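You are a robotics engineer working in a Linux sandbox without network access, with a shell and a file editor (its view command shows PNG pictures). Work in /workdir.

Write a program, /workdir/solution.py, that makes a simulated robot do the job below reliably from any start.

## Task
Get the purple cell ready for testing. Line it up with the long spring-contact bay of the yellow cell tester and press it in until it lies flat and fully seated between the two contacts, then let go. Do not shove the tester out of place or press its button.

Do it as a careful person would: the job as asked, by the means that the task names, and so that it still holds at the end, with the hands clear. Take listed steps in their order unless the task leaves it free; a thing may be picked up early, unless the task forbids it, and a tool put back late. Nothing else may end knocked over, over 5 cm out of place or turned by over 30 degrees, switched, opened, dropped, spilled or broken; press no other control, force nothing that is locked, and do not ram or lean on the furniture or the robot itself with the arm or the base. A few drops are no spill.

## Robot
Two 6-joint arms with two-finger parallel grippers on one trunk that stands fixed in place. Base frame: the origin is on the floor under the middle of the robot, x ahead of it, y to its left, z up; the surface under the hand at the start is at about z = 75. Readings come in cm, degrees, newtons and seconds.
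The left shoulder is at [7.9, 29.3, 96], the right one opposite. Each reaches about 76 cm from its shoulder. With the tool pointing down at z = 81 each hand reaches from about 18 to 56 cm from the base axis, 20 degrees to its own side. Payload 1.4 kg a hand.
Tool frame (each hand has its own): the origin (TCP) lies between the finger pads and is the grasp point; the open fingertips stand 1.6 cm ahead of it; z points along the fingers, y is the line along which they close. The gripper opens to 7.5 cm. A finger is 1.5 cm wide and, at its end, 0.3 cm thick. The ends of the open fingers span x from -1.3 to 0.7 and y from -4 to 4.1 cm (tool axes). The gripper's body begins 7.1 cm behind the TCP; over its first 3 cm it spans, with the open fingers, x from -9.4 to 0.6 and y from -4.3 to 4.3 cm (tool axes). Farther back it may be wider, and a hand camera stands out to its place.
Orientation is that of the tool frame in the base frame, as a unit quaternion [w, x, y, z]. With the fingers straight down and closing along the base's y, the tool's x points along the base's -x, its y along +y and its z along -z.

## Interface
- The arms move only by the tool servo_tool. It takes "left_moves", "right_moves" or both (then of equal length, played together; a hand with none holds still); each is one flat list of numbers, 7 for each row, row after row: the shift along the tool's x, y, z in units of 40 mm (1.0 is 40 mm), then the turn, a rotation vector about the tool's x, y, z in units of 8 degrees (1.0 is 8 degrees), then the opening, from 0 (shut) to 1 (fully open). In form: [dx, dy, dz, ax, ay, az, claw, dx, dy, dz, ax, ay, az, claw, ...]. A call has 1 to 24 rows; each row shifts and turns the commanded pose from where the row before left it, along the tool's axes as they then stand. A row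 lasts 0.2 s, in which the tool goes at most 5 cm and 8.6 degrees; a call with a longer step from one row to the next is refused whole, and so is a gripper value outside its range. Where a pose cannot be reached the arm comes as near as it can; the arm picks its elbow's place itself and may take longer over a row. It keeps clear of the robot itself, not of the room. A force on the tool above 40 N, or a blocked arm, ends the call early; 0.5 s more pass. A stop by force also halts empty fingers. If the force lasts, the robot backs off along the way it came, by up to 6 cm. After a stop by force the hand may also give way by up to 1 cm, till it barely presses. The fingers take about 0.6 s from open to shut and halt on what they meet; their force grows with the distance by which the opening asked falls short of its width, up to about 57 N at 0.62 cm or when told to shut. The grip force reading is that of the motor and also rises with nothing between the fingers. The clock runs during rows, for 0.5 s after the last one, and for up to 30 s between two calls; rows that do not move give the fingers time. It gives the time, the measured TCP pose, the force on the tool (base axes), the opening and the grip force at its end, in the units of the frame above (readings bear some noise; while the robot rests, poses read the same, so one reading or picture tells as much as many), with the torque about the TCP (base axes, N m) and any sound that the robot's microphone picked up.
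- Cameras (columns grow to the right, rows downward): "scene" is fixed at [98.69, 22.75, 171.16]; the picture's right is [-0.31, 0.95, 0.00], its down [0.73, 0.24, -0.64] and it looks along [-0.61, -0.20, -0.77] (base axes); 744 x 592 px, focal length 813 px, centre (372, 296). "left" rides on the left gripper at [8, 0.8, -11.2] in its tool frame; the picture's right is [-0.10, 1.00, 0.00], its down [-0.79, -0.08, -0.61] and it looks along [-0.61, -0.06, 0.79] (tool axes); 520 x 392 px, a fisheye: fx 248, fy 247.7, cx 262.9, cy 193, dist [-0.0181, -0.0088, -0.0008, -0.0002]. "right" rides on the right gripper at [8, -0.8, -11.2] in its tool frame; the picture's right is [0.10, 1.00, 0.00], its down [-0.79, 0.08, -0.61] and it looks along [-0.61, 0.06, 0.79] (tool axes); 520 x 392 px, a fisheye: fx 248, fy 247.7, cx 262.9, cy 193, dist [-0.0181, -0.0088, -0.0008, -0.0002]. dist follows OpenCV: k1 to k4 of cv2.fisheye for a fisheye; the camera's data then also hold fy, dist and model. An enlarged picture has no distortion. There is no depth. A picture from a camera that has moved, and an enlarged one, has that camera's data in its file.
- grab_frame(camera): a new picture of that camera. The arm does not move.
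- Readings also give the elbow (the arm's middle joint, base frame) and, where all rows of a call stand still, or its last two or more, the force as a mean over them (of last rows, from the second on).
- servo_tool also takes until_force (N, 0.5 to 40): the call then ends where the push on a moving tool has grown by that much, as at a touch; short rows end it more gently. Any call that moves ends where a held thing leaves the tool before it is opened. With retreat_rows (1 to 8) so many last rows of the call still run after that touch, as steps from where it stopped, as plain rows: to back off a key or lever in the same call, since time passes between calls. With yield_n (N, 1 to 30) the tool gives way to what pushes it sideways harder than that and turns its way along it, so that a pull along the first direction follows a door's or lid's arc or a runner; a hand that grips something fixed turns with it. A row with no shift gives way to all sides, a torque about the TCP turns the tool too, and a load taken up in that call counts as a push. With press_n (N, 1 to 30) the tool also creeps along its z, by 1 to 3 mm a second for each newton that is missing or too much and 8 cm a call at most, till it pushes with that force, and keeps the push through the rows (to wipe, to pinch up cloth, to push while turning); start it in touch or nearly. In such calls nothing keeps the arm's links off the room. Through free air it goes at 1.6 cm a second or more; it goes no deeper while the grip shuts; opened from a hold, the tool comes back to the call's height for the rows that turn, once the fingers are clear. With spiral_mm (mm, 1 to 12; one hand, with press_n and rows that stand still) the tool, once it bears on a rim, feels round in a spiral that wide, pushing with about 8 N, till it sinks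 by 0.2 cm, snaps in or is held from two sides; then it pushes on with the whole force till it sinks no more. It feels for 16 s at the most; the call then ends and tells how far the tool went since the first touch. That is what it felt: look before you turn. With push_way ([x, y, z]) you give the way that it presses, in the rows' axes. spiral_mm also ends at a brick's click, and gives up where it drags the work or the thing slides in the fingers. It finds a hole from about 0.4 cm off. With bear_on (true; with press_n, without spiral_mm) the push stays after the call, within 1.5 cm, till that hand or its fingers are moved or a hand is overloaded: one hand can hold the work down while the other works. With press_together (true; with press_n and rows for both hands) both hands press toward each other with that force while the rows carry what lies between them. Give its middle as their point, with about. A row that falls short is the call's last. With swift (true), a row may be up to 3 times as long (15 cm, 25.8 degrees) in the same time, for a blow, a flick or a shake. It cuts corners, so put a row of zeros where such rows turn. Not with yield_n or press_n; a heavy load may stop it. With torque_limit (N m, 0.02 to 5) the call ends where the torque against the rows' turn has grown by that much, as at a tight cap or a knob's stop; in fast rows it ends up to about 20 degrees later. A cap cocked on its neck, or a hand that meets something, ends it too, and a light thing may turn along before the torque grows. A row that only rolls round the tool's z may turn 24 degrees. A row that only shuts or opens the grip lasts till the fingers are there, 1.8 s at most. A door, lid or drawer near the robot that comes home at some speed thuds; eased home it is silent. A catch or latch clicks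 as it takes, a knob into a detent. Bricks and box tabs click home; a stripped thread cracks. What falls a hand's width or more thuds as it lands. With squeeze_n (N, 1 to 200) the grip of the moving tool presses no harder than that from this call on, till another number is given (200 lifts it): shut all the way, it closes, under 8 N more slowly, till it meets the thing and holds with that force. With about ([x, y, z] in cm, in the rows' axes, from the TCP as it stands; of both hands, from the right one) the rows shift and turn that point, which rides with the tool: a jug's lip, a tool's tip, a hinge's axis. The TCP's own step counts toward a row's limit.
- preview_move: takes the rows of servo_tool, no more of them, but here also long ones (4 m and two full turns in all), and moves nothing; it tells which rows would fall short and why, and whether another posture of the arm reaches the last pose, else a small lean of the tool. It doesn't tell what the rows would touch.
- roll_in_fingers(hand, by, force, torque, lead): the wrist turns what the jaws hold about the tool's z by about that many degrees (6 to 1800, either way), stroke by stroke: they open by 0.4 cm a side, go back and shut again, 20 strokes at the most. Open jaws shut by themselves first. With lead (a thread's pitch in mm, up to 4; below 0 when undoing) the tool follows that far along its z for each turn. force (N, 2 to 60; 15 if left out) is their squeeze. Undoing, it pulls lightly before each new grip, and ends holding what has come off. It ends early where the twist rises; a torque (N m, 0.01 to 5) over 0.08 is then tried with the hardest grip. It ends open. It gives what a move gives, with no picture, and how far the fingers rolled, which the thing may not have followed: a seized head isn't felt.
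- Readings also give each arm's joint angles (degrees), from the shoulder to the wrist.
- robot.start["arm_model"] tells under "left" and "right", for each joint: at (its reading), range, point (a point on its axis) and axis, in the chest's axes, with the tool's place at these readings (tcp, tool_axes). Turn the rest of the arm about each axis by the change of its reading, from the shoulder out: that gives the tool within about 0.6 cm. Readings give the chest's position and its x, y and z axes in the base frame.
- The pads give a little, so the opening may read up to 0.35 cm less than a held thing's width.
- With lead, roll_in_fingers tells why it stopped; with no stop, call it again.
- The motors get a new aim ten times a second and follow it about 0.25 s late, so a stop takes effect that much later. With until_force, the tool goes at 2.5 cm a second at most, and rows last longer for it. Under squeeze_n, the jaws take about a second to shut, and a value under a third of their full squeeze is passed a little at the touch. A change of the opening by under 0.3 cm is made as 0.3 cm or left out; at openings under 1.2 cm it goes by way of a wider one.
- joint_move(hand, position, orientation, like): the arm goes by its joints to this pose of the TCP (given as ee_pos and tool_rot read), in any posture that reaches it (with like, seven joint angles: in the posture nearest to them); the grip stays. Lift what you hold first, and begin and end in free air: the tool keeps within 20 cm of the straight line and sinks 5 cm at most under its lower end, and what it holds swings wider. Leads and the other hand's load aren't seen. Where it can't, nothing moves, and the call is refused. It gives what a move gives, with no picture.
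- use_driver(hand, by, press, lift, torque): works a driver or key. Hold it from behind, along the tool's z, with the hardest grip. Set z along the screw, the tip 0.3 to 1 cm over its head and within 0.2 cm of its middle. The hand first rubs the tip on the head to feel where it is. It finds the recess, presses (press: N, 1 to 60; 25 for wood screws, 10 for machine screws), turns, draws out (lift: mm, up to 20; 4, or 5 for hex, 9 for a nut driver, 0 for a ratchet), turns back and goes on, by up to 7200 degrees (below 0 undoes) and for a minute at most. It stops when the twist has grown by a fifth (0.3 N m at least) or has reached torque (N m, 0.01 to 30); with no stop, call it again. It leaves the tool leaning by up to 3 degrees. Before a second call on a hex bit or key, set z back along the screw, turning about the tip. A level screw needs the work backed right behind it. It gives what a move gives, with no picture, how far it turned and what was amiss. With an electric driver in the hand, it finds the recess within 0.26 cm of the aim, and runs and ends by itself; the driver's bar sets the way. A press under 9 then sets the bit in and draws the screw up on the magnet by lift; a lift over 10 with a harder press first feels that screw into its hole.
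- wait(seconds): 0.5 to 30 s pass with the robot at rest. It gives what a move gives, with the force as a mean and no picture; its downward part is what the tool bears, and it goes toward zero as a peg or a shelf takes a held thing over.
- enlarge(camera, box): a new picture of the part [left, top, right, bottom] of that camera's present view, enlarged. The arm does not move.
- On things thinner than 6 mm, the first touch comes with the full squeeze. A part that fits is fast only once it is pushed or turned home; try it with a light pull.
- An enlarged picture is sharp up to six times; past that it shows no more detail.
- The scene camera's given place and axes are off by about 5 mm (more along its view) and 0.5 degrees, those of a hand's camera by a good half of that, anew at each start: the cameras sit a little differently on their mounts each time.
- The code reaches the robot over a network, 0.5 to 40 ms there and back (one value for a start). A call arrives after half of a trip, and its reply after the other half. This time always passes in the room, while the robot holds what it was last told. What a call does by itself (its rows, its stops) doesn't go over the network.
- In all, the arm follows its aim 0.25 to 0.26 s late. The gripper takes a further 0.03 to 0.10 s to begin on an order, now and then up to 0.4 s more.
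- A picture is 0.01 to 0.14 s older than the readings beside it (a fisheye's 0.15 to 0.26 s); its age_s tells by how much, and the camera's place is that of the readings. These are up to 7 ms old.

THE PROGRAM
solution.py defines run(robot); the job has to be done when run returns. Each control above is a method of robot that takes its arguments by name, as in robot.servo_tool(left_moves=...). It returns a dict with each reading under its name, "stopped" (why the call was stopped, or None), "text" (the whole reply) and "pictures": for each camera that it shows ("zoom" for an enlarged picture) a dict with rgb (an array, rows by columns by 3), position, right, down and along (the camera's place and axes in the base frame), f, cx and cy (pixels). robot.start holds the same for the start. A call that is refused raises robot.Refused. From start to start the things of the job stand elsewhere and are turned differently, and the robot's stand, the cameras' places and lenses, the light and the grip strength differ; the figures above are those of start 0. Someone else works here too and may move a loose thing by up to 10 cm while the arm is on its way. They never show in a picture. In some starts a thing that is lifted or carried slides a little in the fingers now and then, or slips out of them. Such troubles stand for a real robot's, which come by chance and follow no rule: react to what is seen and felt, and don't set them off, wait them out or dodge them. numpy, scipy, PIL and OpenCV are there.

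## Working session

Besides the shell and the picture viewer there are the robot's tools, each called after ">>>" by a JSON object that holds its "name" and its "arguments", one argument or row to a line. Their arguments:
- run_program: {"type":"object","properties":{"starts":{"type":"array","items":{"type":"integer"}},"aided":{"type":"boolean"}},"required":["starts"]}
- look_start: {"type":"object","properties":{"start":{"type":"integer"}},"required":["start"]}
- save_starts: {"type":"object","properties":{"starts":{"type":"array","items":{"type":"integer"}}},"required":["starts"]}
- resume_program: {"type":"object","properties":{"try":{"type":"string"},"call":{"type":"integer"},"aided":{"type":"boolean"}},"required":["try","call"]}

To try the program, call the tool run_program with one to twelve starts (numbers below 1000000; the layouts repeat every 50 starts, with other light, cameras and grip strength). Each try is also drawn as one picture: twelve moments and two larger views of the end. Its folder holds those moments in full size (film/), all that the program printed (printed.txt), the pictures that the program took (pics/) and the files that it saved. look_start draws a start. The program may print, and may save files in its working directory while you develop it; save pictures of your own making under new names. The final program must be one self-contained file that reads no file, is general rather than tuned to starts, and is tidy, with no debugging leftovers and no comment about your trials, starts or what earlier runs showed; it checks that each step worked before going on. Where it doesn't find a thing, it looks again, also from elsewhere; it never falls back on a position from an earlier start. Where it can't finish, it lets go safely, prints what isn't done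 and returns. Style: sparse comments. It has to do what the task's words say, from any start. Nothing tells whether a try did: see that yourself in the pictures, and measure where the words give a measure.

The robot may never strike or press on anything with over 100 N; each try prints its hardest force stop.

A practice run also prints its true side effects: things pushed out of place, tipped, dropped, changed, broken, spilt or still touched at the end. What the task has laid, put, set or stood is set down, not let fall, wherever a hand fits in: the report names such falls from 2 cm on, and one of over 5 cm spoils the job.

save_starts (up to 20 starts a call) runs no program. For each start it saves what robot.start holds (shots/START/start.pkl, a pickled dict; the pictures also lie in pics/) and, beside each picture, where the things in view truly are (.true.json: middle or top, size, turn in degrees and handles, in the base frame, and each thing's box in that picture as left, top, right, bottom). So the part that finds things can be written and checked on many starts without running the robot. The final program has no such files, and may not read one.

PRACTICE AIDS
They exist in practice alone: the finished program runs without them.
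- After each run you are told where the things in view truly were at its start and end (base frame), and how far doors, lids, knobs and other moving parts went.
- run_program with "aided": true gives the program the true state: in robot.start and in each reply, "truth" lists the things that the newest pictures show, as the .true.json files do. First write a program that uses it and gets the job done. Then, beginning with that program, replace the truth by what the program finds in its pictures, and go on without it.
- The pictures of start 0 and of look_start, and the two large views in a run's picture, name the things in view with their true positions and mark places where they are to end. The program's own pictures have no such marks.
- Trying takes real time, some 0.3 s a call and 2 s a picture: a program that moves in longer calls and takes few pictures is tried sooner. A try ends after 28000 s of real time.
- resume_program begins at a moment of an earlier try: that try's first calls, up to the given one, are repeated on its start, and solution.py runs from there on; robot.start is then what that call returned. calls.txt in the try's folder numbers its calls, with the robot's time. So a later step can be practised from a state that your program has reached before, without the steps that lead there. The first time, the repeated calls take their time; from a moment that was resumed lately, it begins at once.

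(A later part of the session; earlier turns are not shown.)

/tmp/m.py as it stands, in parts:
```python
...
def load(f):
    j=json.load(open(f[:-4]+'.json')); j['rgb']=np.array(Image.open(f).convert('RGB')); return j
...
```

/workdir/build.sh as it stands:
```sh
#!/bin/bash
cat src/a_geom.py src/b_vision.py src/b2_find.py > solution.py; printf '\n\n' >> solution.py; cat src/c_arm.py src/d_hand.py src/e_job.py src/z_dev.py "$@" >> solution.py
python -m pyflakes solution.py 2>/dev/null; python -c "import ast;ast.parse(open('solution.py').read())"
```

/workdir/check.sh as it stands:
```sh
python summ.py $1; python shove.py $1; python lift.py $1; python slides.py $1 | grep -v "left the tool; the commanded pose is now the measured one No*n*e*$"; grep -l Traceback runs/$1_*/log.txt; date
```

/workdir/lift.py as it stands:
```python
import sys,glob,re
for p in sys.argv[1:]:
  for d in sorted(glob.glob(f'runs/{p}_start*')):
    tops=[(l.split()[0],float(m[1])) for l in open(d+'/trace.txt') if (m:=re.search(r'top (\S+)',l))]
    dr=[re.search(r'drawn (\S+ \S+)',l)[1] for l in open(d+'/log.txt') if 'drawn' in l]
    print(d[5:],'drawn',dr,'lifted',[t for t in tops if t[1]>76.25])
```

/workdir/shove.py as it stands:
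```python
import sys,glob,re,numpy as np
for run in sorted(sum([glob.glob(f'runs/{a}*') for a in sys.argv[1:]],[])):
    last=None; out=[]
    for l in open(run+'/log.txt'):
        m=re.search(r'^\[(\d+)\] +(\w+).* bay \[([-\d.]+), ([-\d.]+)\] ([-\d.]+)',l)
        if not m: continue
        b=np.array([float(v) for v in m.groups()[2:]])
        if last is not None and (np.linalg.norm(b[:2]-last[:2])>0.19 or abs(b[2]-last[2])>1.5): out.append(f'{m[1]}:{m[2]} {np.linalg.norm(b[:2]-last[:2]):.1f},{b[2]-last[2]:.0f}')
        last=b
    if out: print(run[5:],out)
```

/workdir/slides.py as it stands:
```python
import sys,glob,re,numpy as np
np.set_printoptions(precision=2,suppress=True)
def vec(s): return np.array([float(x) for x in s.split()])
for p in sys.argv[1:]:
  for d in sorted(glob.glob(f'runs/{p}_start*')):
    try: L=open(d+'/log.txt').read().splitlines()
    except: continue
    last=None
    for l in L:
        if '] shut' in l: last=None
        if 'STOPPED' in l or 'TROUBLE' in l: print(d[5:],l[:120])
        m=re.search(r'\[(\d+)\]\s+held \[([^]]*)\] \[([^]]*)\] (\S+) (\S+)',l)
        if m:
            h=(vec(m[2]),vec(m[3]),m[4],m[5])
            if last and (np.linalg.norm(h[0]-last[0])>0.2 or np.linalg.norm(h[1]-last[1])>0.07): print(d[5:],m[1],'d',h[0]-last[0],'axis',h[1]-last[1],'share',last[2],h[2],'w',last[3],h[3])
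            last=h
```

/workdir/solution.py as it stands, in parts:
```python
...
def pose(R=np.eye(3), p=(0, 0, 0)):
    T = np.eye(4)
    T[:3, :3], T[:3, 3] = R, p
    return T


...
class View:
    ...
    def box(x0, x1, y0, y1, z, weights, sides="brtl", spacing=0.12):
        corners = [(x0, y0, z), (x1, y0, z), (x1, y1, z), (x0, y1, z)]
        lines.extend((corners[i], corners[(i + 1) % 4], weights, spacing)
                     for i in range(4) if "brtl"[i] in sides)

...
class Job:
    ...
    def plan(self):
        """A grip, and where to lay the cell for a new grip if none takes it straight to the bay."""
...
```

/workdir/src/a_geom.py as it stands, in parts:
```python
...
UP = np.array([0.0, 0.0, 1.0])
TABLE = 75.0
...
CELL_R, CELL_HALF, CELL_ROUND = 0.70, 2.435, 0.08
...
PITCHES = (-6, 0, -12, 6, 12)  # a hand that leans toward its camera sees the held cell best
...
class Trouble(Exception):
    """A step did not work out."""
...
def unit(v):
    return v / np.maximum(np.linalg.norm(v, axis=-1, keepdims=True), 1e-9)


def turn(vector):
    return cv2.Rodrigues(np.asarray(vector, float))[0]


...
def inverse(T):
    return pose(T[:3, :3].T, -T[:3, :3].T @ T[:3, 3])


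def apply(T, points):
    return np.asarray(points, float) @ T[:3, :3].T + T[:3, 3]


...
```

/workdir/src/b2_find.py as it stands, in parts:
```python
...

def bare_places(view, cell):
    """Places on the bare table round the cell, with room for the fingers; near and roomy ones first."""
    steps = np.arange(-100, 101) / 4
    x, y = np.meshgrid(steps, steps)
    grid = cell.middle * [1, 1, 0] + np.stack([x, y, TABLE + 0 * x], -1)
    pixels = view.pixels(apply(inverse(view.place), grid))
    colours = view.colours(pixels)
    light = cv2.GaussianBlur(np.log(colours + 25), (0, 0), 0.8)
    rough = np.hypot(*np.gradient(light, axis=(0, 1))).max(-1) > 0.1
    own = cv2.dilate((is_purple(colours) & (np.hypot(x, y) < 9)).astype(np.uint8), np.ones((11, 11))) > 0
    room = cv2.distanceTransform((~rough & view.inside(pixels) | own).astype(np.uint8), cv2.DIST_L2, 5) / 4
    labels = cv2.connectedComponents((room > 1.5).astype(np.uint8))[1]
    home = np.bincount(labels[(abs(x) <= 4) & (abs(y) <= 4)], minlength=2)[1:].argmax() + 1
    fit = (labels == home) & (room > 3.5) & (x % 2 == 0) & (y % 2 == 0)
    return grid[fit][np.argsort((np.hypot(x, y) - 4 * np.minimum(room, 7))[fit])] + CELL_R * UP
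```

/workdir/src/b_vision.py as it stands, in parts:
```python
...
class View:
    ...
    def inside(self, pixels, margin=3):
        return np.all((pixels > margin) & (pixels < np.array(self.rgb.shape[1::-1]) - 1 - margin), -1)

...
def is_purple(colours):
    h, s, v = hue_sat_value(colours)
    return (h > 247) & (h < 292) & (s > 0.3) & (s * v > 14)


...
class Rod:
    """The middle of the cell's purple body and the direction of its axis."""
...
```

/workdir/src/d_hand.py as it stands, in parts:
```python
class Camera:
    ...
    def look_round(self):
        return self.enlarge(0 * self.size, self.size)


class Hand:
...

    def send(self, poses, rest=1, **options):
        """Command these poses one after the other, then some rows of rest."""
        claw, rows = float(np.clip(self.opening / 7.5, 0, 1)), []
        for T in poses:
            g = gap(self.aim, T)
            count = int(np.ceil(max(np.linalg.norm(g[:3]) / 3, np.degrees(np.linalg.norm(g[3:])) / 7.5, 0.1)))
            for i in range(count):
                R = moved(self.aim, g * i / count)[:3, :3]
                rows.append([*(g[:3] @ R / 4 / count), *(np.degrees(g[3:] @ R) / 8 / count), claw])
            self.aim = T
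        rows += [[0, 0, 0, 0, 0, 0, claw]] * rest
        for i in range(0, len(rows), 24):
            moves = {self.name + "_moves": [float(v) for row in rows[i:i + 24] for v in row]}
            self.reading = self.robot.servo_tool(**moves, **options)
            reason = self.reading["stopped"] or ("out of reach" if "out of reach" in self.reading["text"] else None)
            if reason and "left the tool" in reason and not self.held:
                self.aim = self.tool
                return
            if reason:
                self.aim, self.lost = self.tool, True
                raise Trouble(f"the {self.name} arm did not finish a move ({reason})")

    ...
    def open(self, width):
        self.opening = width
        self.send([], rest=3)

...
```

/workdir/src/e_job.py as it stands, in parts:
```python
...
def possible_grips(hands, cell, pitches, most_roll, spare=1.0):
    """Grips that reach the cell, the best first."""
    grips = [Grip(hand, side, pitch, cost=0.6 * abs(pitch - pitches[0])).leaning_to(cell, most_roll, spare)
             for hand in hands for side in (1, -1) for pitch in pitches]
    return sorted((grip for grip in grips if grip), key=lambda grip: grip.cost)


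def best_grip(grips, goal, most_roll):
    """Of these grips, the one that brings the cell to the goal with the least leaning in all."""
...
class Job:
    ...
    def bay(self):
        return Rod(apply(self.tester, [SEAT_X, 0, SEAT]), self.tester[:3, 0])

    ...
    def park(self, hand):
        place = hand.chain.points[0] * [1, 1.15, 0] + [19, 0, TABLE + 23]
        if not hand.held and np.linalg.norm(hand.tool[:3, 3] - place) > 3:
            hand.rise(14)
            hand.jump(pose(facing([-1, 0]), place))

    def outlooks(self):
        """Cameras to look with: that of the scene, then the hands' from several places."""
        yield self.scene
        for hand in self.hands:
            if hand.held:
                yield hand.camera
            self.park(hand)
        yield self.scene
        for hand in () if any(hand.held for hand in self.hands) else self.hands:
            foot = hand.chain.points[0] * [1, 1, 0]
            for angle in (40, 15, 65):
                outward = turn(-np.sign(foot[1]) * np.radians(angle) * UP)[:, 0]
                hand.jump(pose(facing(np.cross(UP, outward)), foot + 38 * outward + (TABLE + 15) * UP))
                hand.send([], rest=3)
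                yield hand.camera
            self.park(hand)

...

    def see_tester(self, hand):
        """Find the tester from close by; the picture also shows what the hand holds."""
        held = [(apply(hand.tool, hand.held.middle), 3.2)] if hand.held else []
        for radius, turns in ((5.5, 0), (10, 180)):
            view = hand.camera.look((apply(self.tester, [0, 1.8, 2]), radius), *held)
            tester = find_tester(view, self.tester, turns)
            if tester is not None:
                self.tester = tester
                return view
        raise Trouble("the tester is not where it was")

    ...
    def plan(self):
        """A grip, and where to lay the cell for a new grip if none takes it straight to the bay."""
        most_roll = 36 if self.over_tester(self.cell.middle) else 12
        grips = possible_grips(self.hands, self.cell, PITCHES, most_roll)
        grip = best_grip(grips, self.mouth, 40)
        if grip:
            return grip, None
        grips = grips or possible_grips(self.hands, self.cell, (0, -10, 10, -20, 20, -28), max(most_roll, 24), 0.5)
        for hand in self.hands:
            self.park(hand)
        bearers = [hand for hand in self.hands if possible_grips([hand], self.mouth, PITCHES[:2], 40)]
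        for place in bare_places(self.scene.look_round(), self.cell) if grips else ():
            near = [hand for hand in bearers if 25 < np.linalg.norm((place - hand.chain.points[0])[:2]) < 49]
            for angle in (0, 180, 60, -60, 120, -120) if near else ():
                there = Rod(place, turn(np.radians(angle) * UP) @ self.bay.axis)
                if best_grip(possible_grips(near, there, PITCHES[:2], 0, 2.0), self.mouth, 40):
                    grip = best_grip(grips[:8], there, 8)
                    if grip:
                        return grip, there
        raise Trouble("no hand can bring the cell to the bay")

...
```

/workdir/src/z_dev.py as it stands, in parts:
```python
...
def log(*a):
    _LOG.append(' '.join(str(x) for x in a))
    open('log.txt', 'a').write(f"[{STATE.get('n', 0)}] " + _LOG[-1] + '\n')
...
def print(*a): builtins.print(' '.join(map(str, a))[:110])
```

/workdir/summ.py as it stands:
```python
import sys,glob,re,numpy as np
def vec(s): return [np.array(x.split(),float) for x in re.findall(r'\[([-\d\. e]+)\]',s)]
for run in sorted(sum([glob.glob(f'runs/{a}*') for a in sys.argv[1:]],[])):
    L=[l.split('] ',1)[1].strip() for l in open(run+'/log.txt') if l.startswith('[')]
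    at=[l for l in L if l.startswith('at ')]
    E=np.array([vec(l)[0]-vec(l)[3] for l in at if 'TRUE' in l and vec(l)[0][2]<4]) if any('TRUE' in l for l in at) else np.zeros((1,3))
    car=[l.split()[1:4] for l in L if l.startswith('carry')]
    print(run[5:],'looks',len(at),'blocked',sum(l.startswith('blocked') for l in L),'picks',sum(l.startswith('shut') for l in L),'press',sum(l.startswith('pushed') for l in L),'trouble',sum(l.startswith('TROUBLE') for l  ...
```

```bash
cd /workdir && ./check.sh 036; head -60 runs/036_start117/log.txt | cut -c1-220; ls runs/036_start117/pics | head -30; ls runs | grep -E "start(17|67)$"
```

```text
036_start101 looks 14 blocked 1 picks 2 press 1 trouble 0 err [0.08 0.02 0.03] grip [1, -24, -6] minshare 0.5
036_start107 looks 19 blocked 1 picks 1 press 1 trouble 0 err [-0.06  0.03 -0.13] grip [1, -12, -12] minshare 0.53
036_start108 looks 9 blocked 0 picks 1 press 1 trouble 0 err [-0.01 -0.05 -0.03] grip [-1, 20, -7] minshare 0.49
036_start117 looks 0 blocked 0 picks 0 press 0 trouble 12 err [0. 0. 0.] grip  minshare 0
036_start123 looks 8 blocked 0 picks 2 press 1 trouble 0 err [-0.03  0.   -0.12] grip [1, -20, -7] minshare 0.57
036_start127 looks 36 blocked 3 picks 2 press 1 trouble 0 err [0.06 0.   0.08] grip [1, -20, -6] minshare 0.44
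036_start135 looks 6 blocked 0 picks 1 press 1 trouble 0 err [ 0.03  0.   -0.04] grip [-1, 16, -5] minshare 0.49
036_start136 looks 9 blocked 0 picks 2 press 1 trouble 1 err [ 0.04 -0.01  0.01] grip [1, -20, -6] minshare 0.53
036_start108 ['45:drawn 0.3,0']
036_start136 ['117:on 0.3,-1']
036_start101 drawn ['2.2 0.98'] lifted []
036_start107 drawn ['2.06 0.66'] lifted []
036_start108 drawn ['2.11 0.66'] lifted []
036_start117 drawn [] lifted []
036_start123 drawn ['2.31 0.57'] lifted []
036_start127 drawn ['1.88 0.52'] lifted []
036_start135 drawn ['2.27 0.98'] lifted []
036_start136 drawn ['1.94 0.75'] lifted []
036_start107 34 d [ 0.06 -0.12  0.24] axis [-0.01  0.01 -0.01] share 0.59 0.69 w 1.3 1.28
036_start117 [6] TROUBLE no hand can bring the cell to the bay TRUE [-17.11  -1.7    0.7 ] yaw 96.0 bay [59.5, 4.2] 45.0 top 76.2
036_start117 [15] TROUBLE no hand can bring the cell to the bay TRUE [-17.11  -1.7    0.7 ] yaw 96.0 bay [59.5, 4.2] 45.0 top 76.2
036_start117 [24] TROUBLE no hand can bring the cell to the bay TRUE [-17.11  -1.7    0.7 ] yaw 96.0 bay [59.5, 4.2] 45.0 top 76.2
036_start117 [33] TROUBLE no hand can bring the cell to the bay TRUE [-17.11  -1.7    0.7 ] yaw 96.0 bay [59.5, 4.2] 45.0 top 76.2
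036_start117 [42] TROUBLE no hand can bring the cell to the bay TRUE [-17.11  -1.7    0.7 ] yaw 96.0 bay [59.5, 4.2] 45.0 top 76.2
036_start117 [51] TROUBLE no hand can bring the cell to the bay TRUE [-17.11  -1.7    0.7 ] yaw 96.0 bay [59.5, 4.2] 45.0 top 76.2
036_start117 [60] TROUBLE no hand can bring the cell to the bay TRUE [-17.11  -1.7    0.7 ] yaw 96.0 bay [59.5, 4.2] 45.0 top 76.2
036_start117 [69] TROUBLE no hand can bring the cell to the bay TRUE [-17.11  -1.7    0.7 ] yaw 96.0 bay [59.5, 4.2] 45.0 top 76.2
036_start117 [78] TROUBLE no hand can bring the cell to the bay TRUE [-17.11  -1.7    0.7 ] yaw 96.0 bay [59.5, 4.2] 45.0 top 76.2
036_start117 [87] TROUBLE no hand can bring the cell to the bay TRUE [-17.11  -1.7    0.7 ] yaw 96.0 bay [59.5, 4.2] 45.0 top 76.2
036_start117 [96] TROUBLE no hand can bring the cell to the bay TRUE [-17.11  -1.7    0.7 ] yaw 96.0 bay [59.5, 4.2] 45.0 top 76.2
036_start117 [105] TROUBLE no hand can bring the cell to the bay TRUE [-17.11  -1.7    0.7 ] yaw 96.0 bay [59.5, 4.2] 45.0 top 76.2
036_start123 33 d [ 0.01 -0.04  0.24] axis [0.   0.01 0.  ] share 0.57 0.6 w 1.32 1.28
036_start123 77 d [0.03 0.06 0.3 ] axis [0.   0.01 0.  ] share 0.67 0.7 w 1.28 1.28
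036_start136 [13] TROUBLE the cell is not where it was TRUE [-14.28  -5.66   0.7 ] yaw -36.0 bay [55.9, 0.6] 45.0 top 76.2
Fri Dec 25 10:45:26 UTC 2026
[2]   tester n 669
[2] tester [59.44  4.02 75.  ] [0.71 0.71 0.  ]
[3]   loose share 0.85
[3]   POL true groove 1.07 text 1.15
[3] cell [48.44 -9.53 75.85] [-0.11  0.99  0.01] 2.2
[6] TROUBLE no hand can bring the cell to the bay TRUE [-17.11  -1.7    0.7 ] yaw 96.0 bay [59.5, 4.2] 45.0 top 76.2
[12]   tester n 675
[12] tester [59.54  1.78 75.  ] [0.75 0.66 0.  ]
[13]   loose share 1.0
[13]   POL true groove 0.88 text 0.35
[13] cell [ 47.89 -10.83  75.7 ] [-0.03  1.   -0.02] 2.8
[15] TROUBLE no hand can bring the cell to the bay TRUE [-17.11  -1.7    0.7 ] yaw 96.0 bay [59.5, 4.2] 45.0 top 76.2
[21]   tester n 676
[21] tester [59.52  1.85 75.  ] [0.75 0.66 0.  ]
[22]   loose share 1.0
[22]   POL true groove 0.67 text 0.27
[22] cell [ 47.9  -10.78  75.67] [-0.03  1.   -0.02] 2.9
[24] TROUBLE no hand can bring the cell to the bay TRUE [-17.11  -1.7    0.7 ] yaw 96.0 bay [59.5, 4.2] 45.0 top 76.2
[30]   tester n 675
[30] tester [59.53  1.8  75.  ] [ 0.75  0.66 -0.  ]
[31]   loose share 1.0
[31]   POL true groove 0.73 text 0.22
[31] cell [ 47.91 -10.83  75.67] [-0.03  1.   -0.02] 3.0
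[33] TROUBLE no hand can bring the cell to the bay TRUE [-17.11  -1.7    0.7 ] yaw 96.0 bay [59.5, 4.2] 45.0 top 76.2
[39]   tester n 674
[39] tester [59.5   1.72 75.  ] [0.76 0.66 0.  ]
[40]   loose share 1.0
[40]   POL true groove 0.61 text 0.31
[40] cell [ 47.85 -10.89  75.68] [-0.03  1.   -0.02] 3.0
[42] TROUBLE no hand can bring the cell to the bay TRUE [-17.11  -1.7    0.7 ] yaw 96.0 bay [59.5, 4.2] 45.0 top 76.2
[48]   tester n 676
[48] tester [59.52  1.84 75.  ] [0.75 0.66 0.  ]
[49]   loose share 1.0
[49]   POL true groove 0.68 text 0.30
[49] cell [ 47.91 -10.8   75.62] [-0.03  1.   -0.02] 3.1
[51] TROUBLE no hand can bring the cell to the bay TRUE [-17.11  -1.7    0.7 ] yaw 96.0 bay [59.5, 4.2] 45.0 top 76.2
[57]   tester n 676
[57] tester [59.54  1.83 75.  ] [ 0.75  0.66 -0.  ]
[58]   loose share 1.0
[58]   POL true groove 0.62 text 0.32
[58] cell [ 47.91 -10.79  75.68] [-0.03  1.   -0.02] 3.1
[60] TROUBLE no hand can bring the cell to the bay TRUE [-17.11  -1.7    0.7 ] yaw 96.0 bay [59.5, 4.2] 45.0 top 76.2
[66]   tester n 675
[66] tester [59.51  1.79 75.  ] [0.75 0.66 0.  ]
[67]   loose share 1.0
[67]   POL true groove 0.60 text 0.33
[67] cell [ 47.89 -10.83  75.67] [-0.03  1.   -0.02] 3.1
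[69] TROUBLE no hand can bring the cell to the bay TRUE [-17.11  -1.7    0.7 ] yaw 96.0 bay [59.5, 4.2] 45.0 top 76.2
[75]   tester n 676
[75] tester [59.5   1.75 75.  ] [ 0.76  0.66 -0.  ]
[76]   loose share 1.0
[76]   POL true groove 0.76 text 0.35
[76] cell [ 47.86 -10.87  75.67] [-0.03  1.   -0.02] 3.3
[78] TROUBLE no hand can bring the cell to the bay TRUE [-17.11  -1.7    0.7 ] yaw 96.0 bay [59.5, 4.2] 45.0 top 76.2
[84]   tester n 675
[84] tester [59.55  1.85 75.  ] [ 0.75  0.66 -0.  ]
[85]   loose share 1.0
[85]   POL true groove 0.56 text 0.28
[85] cell [ 47.93 -10.8   75.65] [-0.03  1.   -0.02] 3.1
[87] TROUBLE no hand can bring the cell to the bay TRUE [-17.11  -1.7    0.7 ] yaw 96.0 bay [59.5, 4.2] 45.0 top 76.2
000_left.json
000_left.png
000_right.json
000_right.png
000_scene.json
000_scene.png
001_zoom.json
001_zoom.png
002_zoom.json
002_zoom.png
003_zoom.json
003_zoom.png
006_zoom.json
006_zoom.png
007_zoom.json
007_zoom.png
008_zoom.json
008_zoom.png
012_zoom.json
012_zoom.png
013_zoom.json
013_zoom.png
014_zoom.json
014_zoom.png
016_zoom.json
016_zoom.png
017_zoom.json
017_zoom.png
018_zoom.json
018_zoom.png
026_start17
030_start67
```

View /workdir/runs/036_start117/film.png

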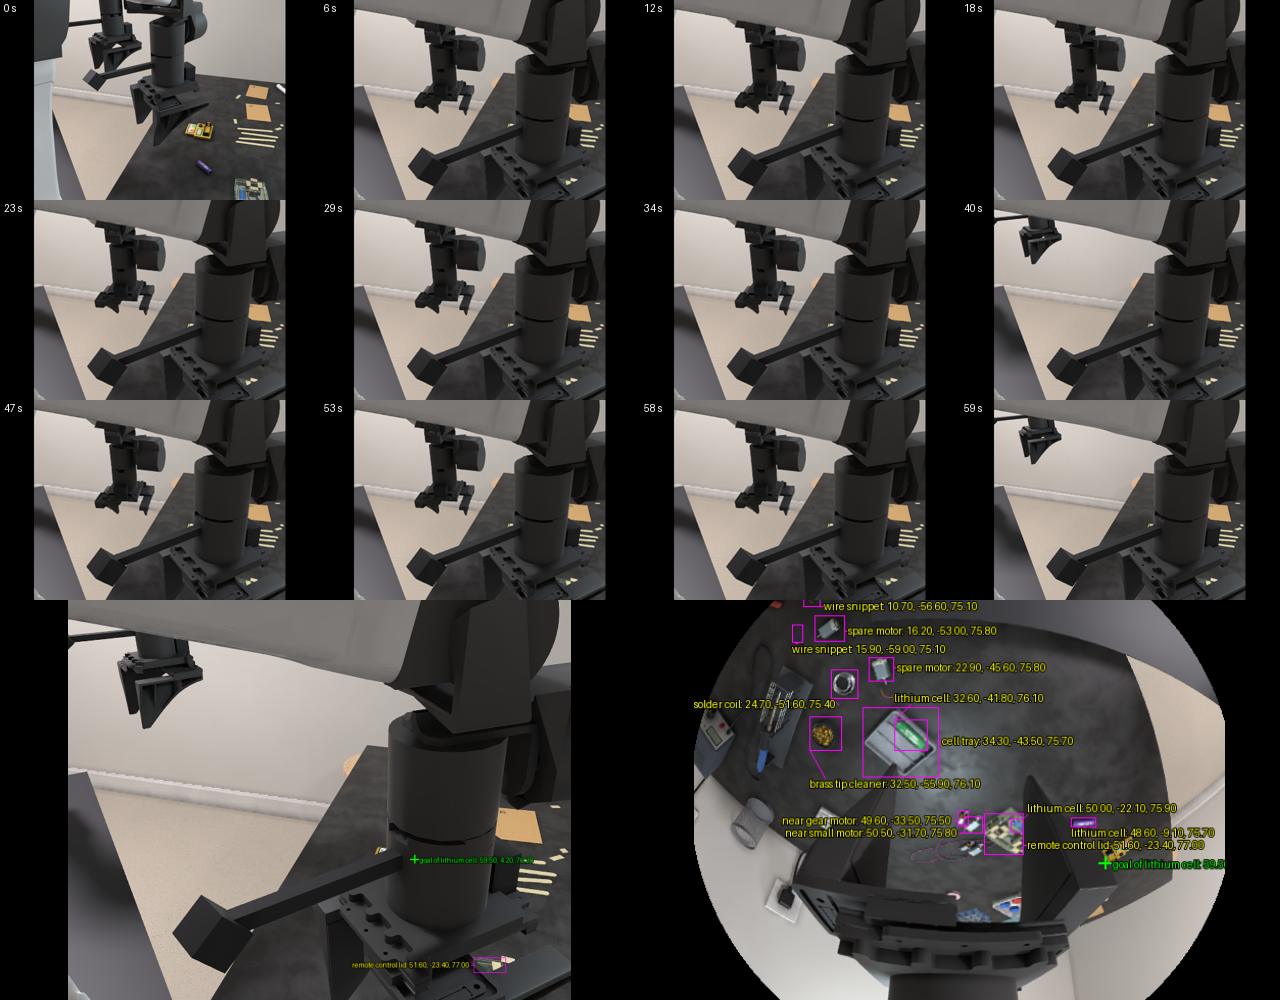

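```bash
cd /workdir && python - <<'E'
from PIL import Image
d='runs/036_start117/pics/'
ims=[Image.open(d+n+'.png').convert('RGB') for n in ('001_zoom','006_zoom','007_zoom','008_zoom')]
print([i.size for i in ims])
W=Image.new('RGB',(1400,1120))
for k,i in enumerate(ims): W.paste(i.resize((700,560)),((k%2)*700,(k//2)*560))
W.save('/tmp/m.png')
E
head -20 runs/036_start117/calls.txt | cut -c1-200
```

```text
[(744, 592), (744, 592), (744, 592), (744, 592)]
1 0.0 s enlarge
2 0.1 s enlarge
3 0.4 s enlarge
4 1.9 s joint_move
5 3.0 s joint_move
6 3.2 s enlarge
7 4.4 s enlarge
8 4.5 s enlarge
9 5.8 s joint_move
10 7.0 s servo_tool
11 7.0 s enlarge
12 7.0 s enlarge
13 7.3 s enlarge
14 9.0 s joint_move
15 9.1 s enlarge
16 10.5 s enlarge
17 10.6 s enlarge
18 12.0 s joint_move
19 13.1 s servo_tool
20 13.1 s enlarge
```

View /tmp/m.png

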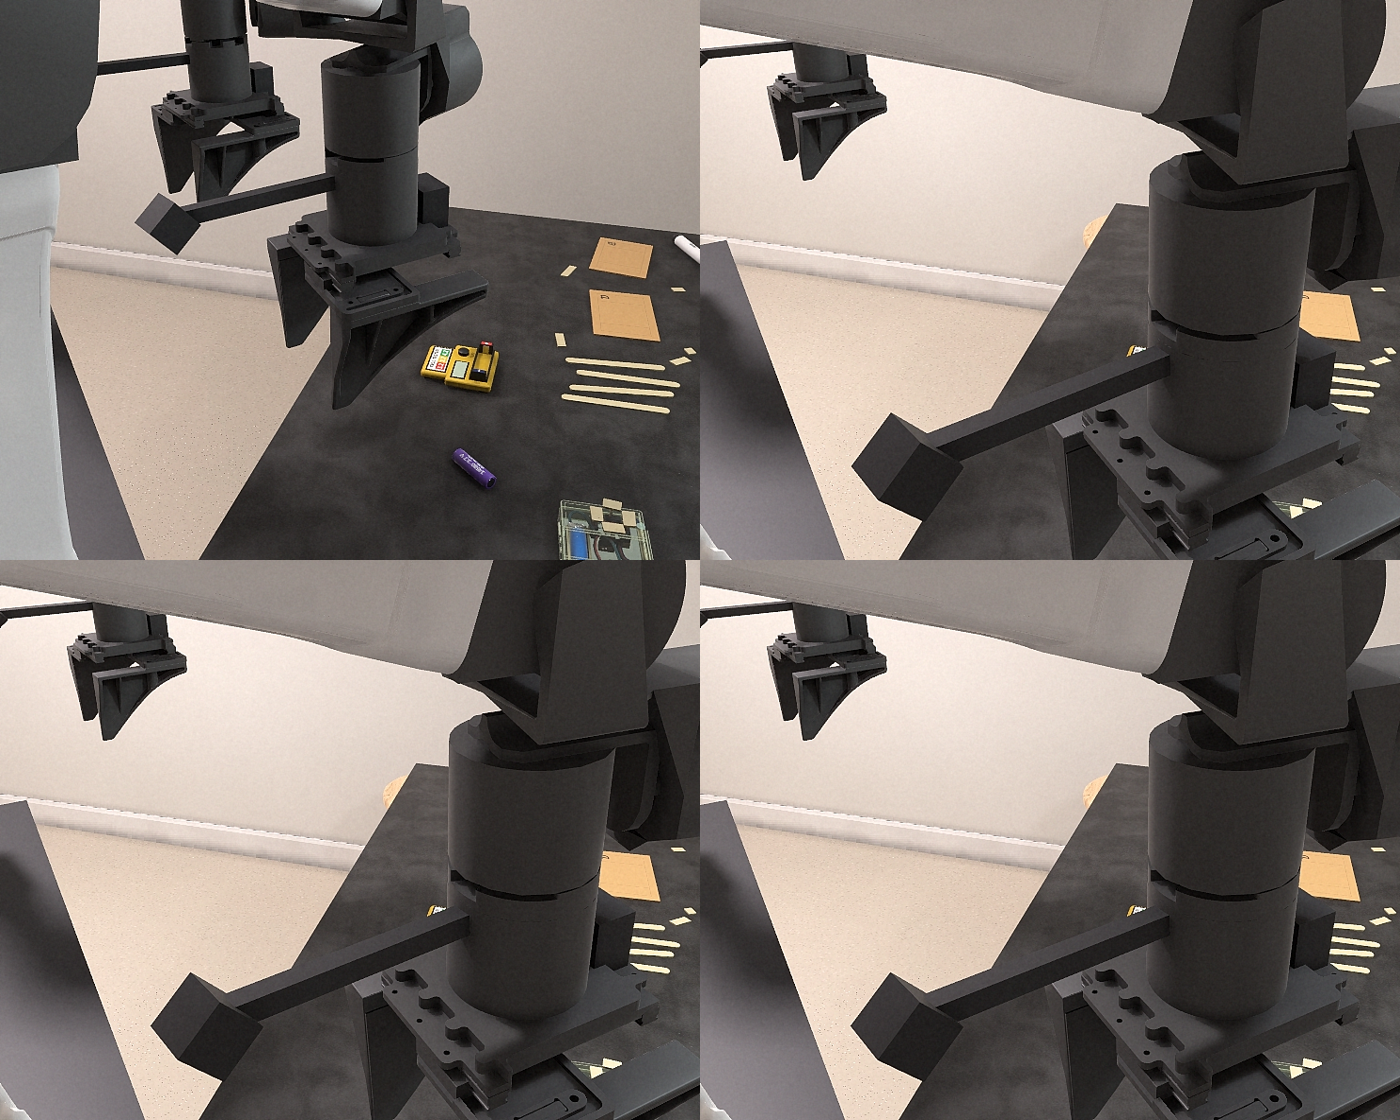

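```bash
cd /workdir && python - <<'E'
import json,glob,numpy as np,re
rows={}
for f in glob.glob('runs/*/pics/000_scene.json')+glob.glob('shots/*/pics/*scene.json'):
    if 'true' in f: continue
    j=json.load(open(f))
    m=re.search(r'start(\d+)|shots/(\d+)',f); s=int(m.group(1) or m.group(2))
    rows[s]=(np.round(j['position'],0),np.round(j['along'],2),round(j['f']))
print(len(rows))
for s in sorted(rows,key=lambda s:(s%50,s)): print(s%50,s,*rows[s])
E
ls shots | wc -l
```

```text
79
0 0 [ 99.  23. 171.] [-0.61 -0.2  -0.77] 813
0 50 [ 87.  22. 132.] [-0.74 -0.25 -0.63] 800
1 1 [100.   4. 139.] [-0.72 -0.23 -0.66] 732
1 51 [ 99.   6. 133.] [-0.77 -0.08 -0.63] 760
1 101 [100.  15. 129.] [-0.8  -0.18 -0.58] 774
2 2 [121.  17. 158.] [-0.76 -0.11 -0.64] 813
2 52 [ 88. -19. 139.] [-0.68  0.29 -0.68] 813
3 3 [ 47. -62. 129.] [-0.24  0.81 -0.53] 813
3 103 [ 78.  -2. 146.] [-0.63 -0.02 -0.78] 748
4 4 [ 82.   1. 145.] [-0.63 -0.02 -0.77] 770
4 104 [ 87.   1. 140.] [-0.7  -0.02 -0.71] 776
5 5 [120.  11. 145.] [-0.84 -0.14 -0.53] 813
5 105 [ 51.  47. 138.] [-0.29 -0.67 -0.68] 813
6 6 [ 85.  -1. 142.] [-0.68 -0.01 -0.74] 764
7 7 [ 31. -57. 132.] [ 0.04  0.83 -0.56] 813
7 57 [ 66. -43. 137.] [-0.42  0.6  -0.68] 813
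7 107 [ 93.  26. 177.] [-0.53 -0.24 -0.82] 813
8 8 [ 84.  36. 130.] [-0.6  -0.54 -0.59] 813
8 58 [ 68. -39. 145.] [-0.4   0.51 -0.76] 813
8 108 [ 94. -14. 132.] [-0.78  0.12 -0.62] 802
9 9 [ 87.   6. 134.] [-0.74 -0.13 -0.66] 812
10 10 [ 80.  11. 139.] [-0.69 -0.15 -0.71] 789
10 110 [ 72. -12. 145.] [-0.59  0.19 -0.78] 813
11 11 [ 85.  -2. 136.] [-0.76 -0.01 -0.65] 782
12 12 [ 89.  -9. 133.] [-0.78  0.12 -0.62] 813
13 13 [ 16. -83. 148.] [ 0.2   0.84 -0.51] 813
13 63 [125.  26. 148.] [-0.8  -0.18 -0.57] 813
14 14 [ 90.  -5. 129.] [-0.82  0.   -0.57] 813
15 15 [100.  -8. 134.] [-0.81 -0.05 -0.58] 769
16 16 [ 68. -15. 149.] [-0.55  0.21 -0.81] 813
16 66 [ 90.  -4. 126.] [-0.84  0.02 -0.54] 813
16 116 [ 84.  -2. 135.] [-0.76  0.   -0.65] 783
17 17 [ 85.  -5. 148.] [-0.58  0.06 -0.81] 811
17 67 [ 89.  15. 143.] [-0.62 -0.23 -0.75] 753
17 117 [ 11. -55. 127.] [ 0.41  0.78 -0.46] 813
18 18 [ 96.   6. 128.] [-0.81 -0.11 -0.57] 803
19 19 [ 93.  14. 133.] [-0.77 -0.17 -0.62] 758
20 20 [ 89. -10. 137.] [-0.74  0.11 -0.66] 788
21 21 [ 85.  31. 138.] [-0.64 -0.31 -0.7 ] 787
21 71 [ 25. -53. 129.] [ 0.18  0.84 -0.5 ] 813
22 22 [ 93.  -3. 130.] [-0.79  0.11 -0.6 ] 813
22 72 [ 91.   6. 134.] [-0.75  0.   -0.66] 813
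22 122 [ 85.  21. 140.] [-0.67 -0.15 -0.73] 774
23 23 [ 83. -37. 138.] [-0.57  0.5  -0.66] 813
23 73 [ 89.   6. 150.] [-0.6  -0.15 -0.79] 741
23 123 [123.   1. 159.] [-0.75 -0.05 -0.66] 813
24 24 [ 91.  28. 132.] [-0.7  -0.34 -0.63] 794
24 74 [ 84.   5. 146.] [-0.6  -0.05 -0.8 ] 788
25 25 [ 91.   2. 132.] [-0.79 -0.06 -0.6 ] 772
26 26 [ 93.  15. 129.] [-0.8  -0.15 -0.58] 782
26 76 [ 95.   8. 128.] [-0.81 -0.12 -0.57] 788
26 126 [ 75. -29. 143.] [-0.49  0.48 -0.73] 813
27 27 [ 84.  20. 141.] [-0.62 -0.3  -0.73] 737
27 77 [ 86.  25. 135.] [-0.64 -0.37 -0.67] 813
27 127 [ 70.  25. 149.] [-0.32 -0.46 -0.83] 813
28 28 [103.  13. 172.] [-0.62 -0.13 -0.77] 813
29 29 [ 82.  -9. 144.] [-0.62  0.12 -0.77] 813
30 30 [ 87.  24. 134.] [-0.71 -0.28 -0.64] 763
30 80 [ 78.  18. 145.] [-0.58 -0.26 -0.78] 738
30 130 [ 86.  -1. 141.] [-0.69  0.   -0.72] 769
31 31 [ 99.  -6. 134.] [-0.77  0.03 -0.63] 779
31 81 [ 10. -56. 131.] [ 0.38  0.76 -0.52] 813
32 32 [ 87.  -5. 139.] [-0.71  0.07 -0.7 ] 792
32 82 [123.  19. 147.] [-0.81 -0.18 -0.55] 813
32 132 [119.  19. 152.] [-0.78 -0.14 -0.61] 813
33 33 [ 83. -21. 136.] [-0.69  0.29 -0.66] 813
33 83 [107.   3. 165.] [-0.69 -0.06 -0.72] 813
33 133 [ 88.  -0. 134.] [-0.77  0.03 -0.64] 808
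34 34 [ 79.  -5. 148.] [-0.61  0.03 -0.79] 754
35 35 [ 93.   1. 137.] [-0.73  0.02 -0.69] 813
35 85 [ 95. -16. 130.] [-0.78  0.25 -0.58] 813
35 135 [ 86.  24. 141.] [-0.65 -0.25 -0.72] 729
36 36 [ 68. -43. 141.] [-0.4   0.56 -0.73] 813
36 86 [ 95. -22. 130.] [-0.78  0.23 -0.58] 813
36 136 [ 90. -30. 132.] [-0.72  0.34 -0.6 ] 813
37 37 [ 88. -25. 130.] [-0.74  0.34 -0.58] 813
37 87 [ 93.   5. 132.] [-0.78 -0.07 -0.62] 778
38 38 [ 75.  12. 147.] [-0.55 -0.23 -0.81] 766
39 39 [ 87.  20. 135.] [-0.71 -0.25 -0.65] 750
40
```

```bash
cd /workdir && cp -r src src_old_036 && python - <<'E'
import re
p='src/b2_find.py'; s=open(p).read()
old=s[s.index('def bare_places'):]
new='''def bare_places(view, cell, screens):
    """Places on the bare table round the cell, with room for the fingers; near and roomy ones first.

    The screens are balls, each a centre and a radius, that may hide the table.
    """
    steps = np.arange(-100, 101) / 4
    x, y = np.meshgrid(steps, steps)
    grid, eye = cell.middle * [1, 1, 0] + np.stack([x, y, TABLE + 0 * x], -1), view.place[:3, 3]
    points, rays = apply(inverse(view.place), grid), unit(grid - eye)
    pixels = view.pixels(points)
    seen = view.inside(pixels) & (points[..., 2] > 0)
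    for centre, radius in screens:
        if np.linalg.norm(centre - eye) > radius:
            seen &= rays @ (centre - eye) < np.sqrt(np.sum((centre - eye) ** 2) - radius ** 2)
    colours = view.colours(pixels)
    light = cv2.GaussianBlur(np.log(colours + 25), (0, 0), 0.8)
    rough = np.hypot(*np.gradient(light, axis=(0, 1))).max(-1) > 0.1
    own = cv2.dilate((is_purple(colours) & (np.hypot(x, y) < 9)).astype(np.uint8), np.ones((11, 11))) > 0
    room = cv2.distanceTransform((~rough & seen | own).astype(np.uint8), cv2.DIST_L2, 5) / 4
    labels = cv2.connectedComponents((room > 1.5).astype(np.uint8))[1]
    home = np.bincount(labels[own & (abs(x) <= 4) & (abs(y) <= 4)], minlength=2)[1:]
    fit = (labels == home.argmax() + 1) & home.any() & (room > 3.5) & (x % 2 == 0) & (y % 2 == 0)
    return grid[fit][np.argsort((np.hypot(x, y) - 4 * np.minimum(room, 7))[fit])] + CELL_R * UP
'''
open(p,'w').write(s.replace(old,new))

p='src/d_hand.py'; s=open(p).read()
s=s.replace('''    def send(self, poses''','''    def bulk(self):
        """Balls, each a centre and a radius, that roughly fill the hand and the forearm."""
        y = self.width / 2 + 0.5
        balls = np.array([(0, y, 0, 2), (0, -y, 0, 2), (-1, y, -4, 3), (-1, -y, -4, 3), (-3, 0, -10, 6),
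                          (8, 0, -11, 3), (0, 0, -17, 5), (0, 0, -23, 5)])
        forearm = np.linspace(apply(self.tool, [0, 0, -28]), self.reading[self.name + "_elbow"], 5)
        return [*zip(apply(self.tool, balls[:, :3]), balls[:, 3]), *((centre, 6) for centre in forearm)]

    def send(self, poses''')
open(p,'w').write(s)

p='src/e_job.py'; s=open(p).read()
old=s[s.index("        for hand in self.hands:\n            self.park(hand)\n        bearers"):s.index('        raise Trouble("no hand can bring')]
new='''        bearers = [hand for hand in self.hands if possible_grips([hand], self.mouth, PITCHES[:2], 40)]
        for place in self.free_places() if grips and bearers else ():
            near = [hand for hand in bearers if 25 < np.linalg.norm((place - hand.chain.points[0])[:2]) < 49]
            for angle in (0, 180, 60, -60, 120, -120) if near else ():
                there = Rod(place, turn(np.radians(angle) * UP) @ self.bay.axis)
                if best_grip(possible_grips(near, there, PITCHES[:2], 0, 2.0), self.mouth, 40):
                    grip = best_grip(grips[:8], there, 8)
                    if grip:
                        return grip, there
'''
s=s.replace(old,new)
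s=s.replace('''    def see_tester(self, hand):''','''    def free_places(self):
        for camera in self.outlooks():
            screens = [ball for hand in self.hands for ball in hand.bulk()]
            yield from bare_places(camera.look_round(), self.cell, screens)

    def see_tester(self, hand):''')
open(p,'w').write(s)
E
./build.sh; cat util.py | head -40; ls shots/3 shots/3/pics; grep -n "plan" runs/036_start1{01,23,27,36}/log.txt | cut -c1-200
```

```text
import json,cv2,numpy as np
from kin import *
def load(f):
    p=json.load(open(f.replace('.png','.json'))); p={k:(np.array(v) if isinstance(v,list) else v) for k,v in p.items()}
    p['rgb']=cv2.imread(f)[...,::-1].copy(); return p
def tcam(p,bay,yaw=45):
    Rt=rotvec([0,0,np.radians(yaw)]); o=np.array([bay[0],bay[1],75.])
    Rc=np.array([p['right'],p['down'],p['along']]); Rc=Rot.from_matrix(Rc).as_matrix()
    return Rc@Rt, Rc@(o-p['position'])
def ortho(p,R,t,z,xr=(-4.5,4.5),yr=(-2,7.5),s=100,plane='z'):
    X,Y=np.meshgrid(np.arange(xr[0],xr[1],1/s),np.arange(yr[1],yr[0],-1/s)); Z=np.full_like(X,z)
    P={'z':(X,Y,Z),'y':(X,Z,Y),'x':(Z,X,Y)}[plane]
    C=np.stack(P,-1)@R.T+t
    im=cv2.remap(p['rgb'],(p['cx']+p['f']*C[...,0]/C[...,2]-.5).astype('f4'),(p['cy']+p['f']*C[...,1]/C[...,2]-.5).astype('f4'),cv2.INTER_CUBIC)[...,::-1].copy()
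    for x in np.arange(np.ceil(xr[0]*2)/2,xr[1],.5):
        for y in np.arange(np.ceil(yr[0]*2)/2,yr[1],.5):
            c=(int(round((x-xr[0])*s)),int(round((yr[1]-y)*s))); cv2.circle(im,c,2 if x%1==0 and y%1==0 else 1,(255,0,255),-1)
    for x in np.arange(np.ceil(xr[0]),xr[1]): cv2.putText(im,str(int(x)),(int((x-xr[0])*s)-4,12),0,.4,(255,255,0))
    for y in np.arange(np.ceil(yr[0]),yr[1]): cv2.putText(im,str(int(y)),(2,int((yr[1]-y)*s)+4),0,.4,(255,255,0))
    return im
shots/3:
pics
start.pkl

shots/3/pics:
000_left.json
000_left.png
000_left.true.json
000_right.json
000_right.png
000_right.true.json
000_scene.json
000_scene.png
000_scene.true.json
runs/036_start101/log.txt:6:[6] plan right -1 0 -6 (array([41.12, -1.83, 75.7 ]), array([0.71, 0.71, 0.  ]))
runs/036_start101/log.txt:37:[46] plan left 1 0 -6 None
runs/036_start123/log.txt:6:[6] plan right 1 0 -6 (array([37.04, -5.77, 75.7 ]), array([-0.71, -0.71,  0.  ]))
runs/036_start123/log.txt:43:[52] plan left 1 0 -6 None
runs/036_start127/log.txt:6:[6] plan right 1 0 -6 (array([35.43, -7.56, 75.7 ]), array([-0.7 , -0.71,  0.  ]))
runs/036_start127/log.txt:42:[52] plan left 1 0 -6 None
runs/036_start136/log.txt:7:[7] plan right -1 0 -6 (array([36.24, -6.79, 75.7 ]), array([0.71, 0.7 , 0.  ]))
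runs/036_start136/log.txt:17:[20] plan right -1 0 -6 (array([40.31, -3.05, 75.7 ]), array([0.71, 0.7 , 0.  ]))
runs/036_start136/log.txt:46:[58] plan left 1 0 -6 None
```

>>> {"name": "save_starts", "arguments": {
  "starts": [117,71,81,57,105,151,167,173,177,186,201,217,223,227,236,251,267,273,277,286]
}}

```text
shots/117: start.pkl, pics/000_scene.true.json, pics/000_right.true.json, pics/000_left.true.json
shots/71: start.pkl, pics/000_scene.true.json, pics/000_right.true.json, pics/000_left.true.json
shots/81: start.pkl, pics/000_scene.true.json, pics/000_right.true.json, pics/000_left.true.json
shots/57: start.pkl, pics/000_scene.true.json, pics/000_right.true.json, pics/000_left.true.json
shots/105: start.pkl, pics/000_scene.true.json, pics/000_right.true.json, pics/000_left.true.json
shots/151: start.pkl, pics/000_scene.true.json, pics/000_right.true.json, pics/000_left.true.json
shots/167: start.pkl, pics/000_scene.true.json, pics/000_right.true.json, pics/000_left.true.json
shots/173: start.pkl, pics/000_scene.true.json, pics/000_right.true.json, pics/000_left.true.json
shots/177: start.pkl, pics/000_scene.true.json, pics/000_right.true.json, pics/000_left.true.json
shots/186: start.pkl, pics/000_scene.true.json, pics/000_right.true.json, pics/000_left.true.json
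shots/201: start.pkl, pics/000_scene.true.json, pics/000_right.true.json, pics/000_left.true.json
shots/217: start.pkl, pics/000_scene.true.json, pics/000_right.true.json, pics/000_left.true.json
shots/223: start.pkl, pics/000_scene.true.json, pics/000_right.true.json, pics/000_left.true.json
shots/227: start.pkl, pics/000_scene.true.json, pics/000_right.true.json, pics/000_left.true.json
shots/236: start.pkl, pics/000_scene.true.json, pics/000_right.true.json, pics/000_left.true.json
shots/251: start.pkl, pics/000_scene.true.json, pics/000_right.true.json, pics/000_left.true.json
shots/267: start.pkl, pics/000_scene.true.json, pics/000_right.true.json, pics/000_left.true.json
shots/273: start.pkl, pics/000_scene.true.json, pics/000_right.true.json, pics/000_left.true.json
shots/277: start.pkl, pics/000_scene.true.json, pics/000_right.true.json, pics/000_left.true.json
shots/286: start.pkl, pics/000_scene.true.json, pics/000_right.true.json, pics/000_left.true.json
```

```bash
cd /workdir && cat > t14.py <<'E'
import pickle,json,glob,time,sys,numpy as np,cv2
import solution as S
S.log=lambda *a:None
class R:
    class Refused(Exception): pass
    def __init__(s,st): s.start=st
    def enlarge(s,camera,box):
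        assert box[0]==0 and box[1]==0
        return {'pictures':{'zoom':s.start['pictures'][camera]}}
    def joint_move(s,**a): raise S.Trouble('would move')
    def servo_tool(s,**a): raise S.Trouble('would move')
tiles=[]
for n in map(int,sys.argv[1:]):
    st=pickle.load(open(f'shots/{n}/start.pkl','rb'))
    tr=json.load(open(f'shots/{n}/pics/000_scene.true.json'))
    tr=tr if isinstance(tr,list) else tr.get('things',tr)
    c=[t for t in tr if t['name']=='lithium cell' and abs(t['centre'][2]-75.7)<.06]
    b=[t for t in tr if t['name']=='tester bay']
    if not c or not b: print(n,'not in view',st['pictures']['scene']['position']); continue
    c,b=c[0],b[0]
    J=S.Job(R(st)); a=np.radians(c['yaw'])
    J.cell=S.Rod(c['centre'],[np.cos(a),np.sin(a),0]); J.tester=S.pose(S.turn(np.radians(b['yaw'])*S.UP),[*b['top'][:2],75])
    v=J.scene.look_round(); scr=[x for h in J.hands for x in h.bulk()]
    pl=S.bare_places(v,J.cell,scr)
    t=time.time()
    try: g,th=J.plan(); res=(g.hand.name,g.side,g.roll,g.pitch,th and th.middle)
    except S.Trouble as e: res=e; th=None
    print(n,np.round(v.place[:3,3]),len(pl),res,round(time.time()-t,1))
    im=v.rgb[...,::-1].copy(); inv=S.inverse(v.place)
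    for ce,r in scr:
        p=S.apply(inv,ce)
        if p[2]>5: cv2.circle(im,tuple(int(x) for x in v.pixels(p)),int(v.f*r/p[2]),(255,128,0),1)
    for p in pl: cv2.circle(im,tuple(int(x) for x in v.pixels(S.apply(inv,p))),2,(0,255,0),-1)
    if th: cv2.circle(im,tuple(int(x) for x in v.pixels(S.apply(inv,th.middle))),7,(0,0,255),2)
    cv2.putText(im,str(n),(5,25),0,.9,(0,255,255),2)
    tiles.append(cv2.resize(im,(496,395),interpolation=cv2.INTER_AREA))
while len(tiles)%3: tiles.append(0*tiles[0])
cv2.imwrite('/tmp/m.png',np.vstack([np.hstack(tiles[i:i+3]) for i in range(0,min(len(tiles),9),3)]))
E
python t14.py 117 71 81 3 7 23 36 151 167 173 177 186 201 217 223 227 236 251 267 273 277 286 1 17 27
```

```text
117 [ 11. -55. 127.] 123 ('right', -1, np.int64(0), -6, array([40.6, -3.1, 75.7])) 0.4
71 [ 25. -53. 129.] 133 ('left', -1, np.int64(0), -12, None) 0.2
81 [ 10. -56. 131.] 122 ('left', 1, np.int64(-12), 0, None) 0.2
3 [ 47. -62. 129.] 113 ('left', 1, np.int64(0), -6, None) 0.1
7 [ 31. -57. 132.] 137 ('left', 1, np.int64(0), -12, None) 0.2
23 [ 83. -37. 138.] 197 ('right', 1, np.int64(0), -6, array([35.8, -7.6, 75.7])) 0.3
36 [ 68. -43. 141.] 157 ('right', -1, np.int64(0), -12, array([43.8,  4.8, 75.7])) 0.3
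151 [100.  -0. 131.] 303 ('right', -1, np.int64(0), -6, array([38.5, -4.1, 75.7])) 0.5
167 [ 47. -42. 149.] 187 ('right', -1, np.int64(0), -6, array([42.6, -1.1, 75.7])) 0.3
173 [ 89.  31. 135.] 322 ('right', 1, np.int64(0), -6, array([35.8, -7.6, 75.7])) 0.3
177 [100.  -8. 136.] 317 ('right', 1, np.int64(0), -6, array([35.6, -6.8, 75.7])) 0.4
186 [ 92.   8. 137.] 288 ('right', -1, np.int64(0), -6, array([37.8, -5.2, 75.7])) 0.4
201 [ 86. -11. 146.] 272 ('right', -1, np.int64(0), -6, array([40.5, -2.1, 75.7])) 0.5
217 [ 21. -63. 156.] 129 ('right', -1, np.int64(0), -12, array([44.6,  6.9, 75.7])) 0.5
223 [110. -12. 135.] 359 ('right', 1, np.int64(0), -6, array([37.8, -5.6, 75.7])) 0.4
227 [ 90.   7. 139.] 335 ('right', 1, np.int64(0), -6, array([33.6, -8.8, 75.7])) 0.4
236 [ 95.  -6. 134.] 266 ('right', -1, np.int64(0), -6, array([35.8, -7.2, 75.7])) 0.4
251 [ 88.  13. 144.] 323 ('right', -1, np.int64(0), -6, array([38.5, -4.1, 75.7])) 0.5
267 [123.  38. 148.] 339 ('right', -1, np.int64(0), -6, array([40.6, -3.1, 75.7])) 0.4
273 [ 97. -11. 137.] 307 ('right', 1, np.int64(0), -6, array([35.8, -7.6, 75.7])) 0.4
277 [ 98.  -8. 130.] 280 ('right', 1, np.int64(0), -6, array([33.6, -8.8, 75.7])) 0.4
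286 [ 98.   3. 128.] 285 ('right', -1, np.int64(0), -6, array([35.8, -7.2, 75.7])) 0.4
1 [100.   4. 139.] 310 ('right', -1, np.int64(0), -6, array([40.5, -2.1, 75.7])) 0.5
17 [ 85.  -5. 148.] 258 ('right', -1, np.int64(0), -6, array([40.6, -3.1, 75.7])) 0.3
27 [ 84.  20. 141.] 298 ('right', 1, np.int64(0), -6, array([35.6, -6.8, 75.7])) 0.4
```

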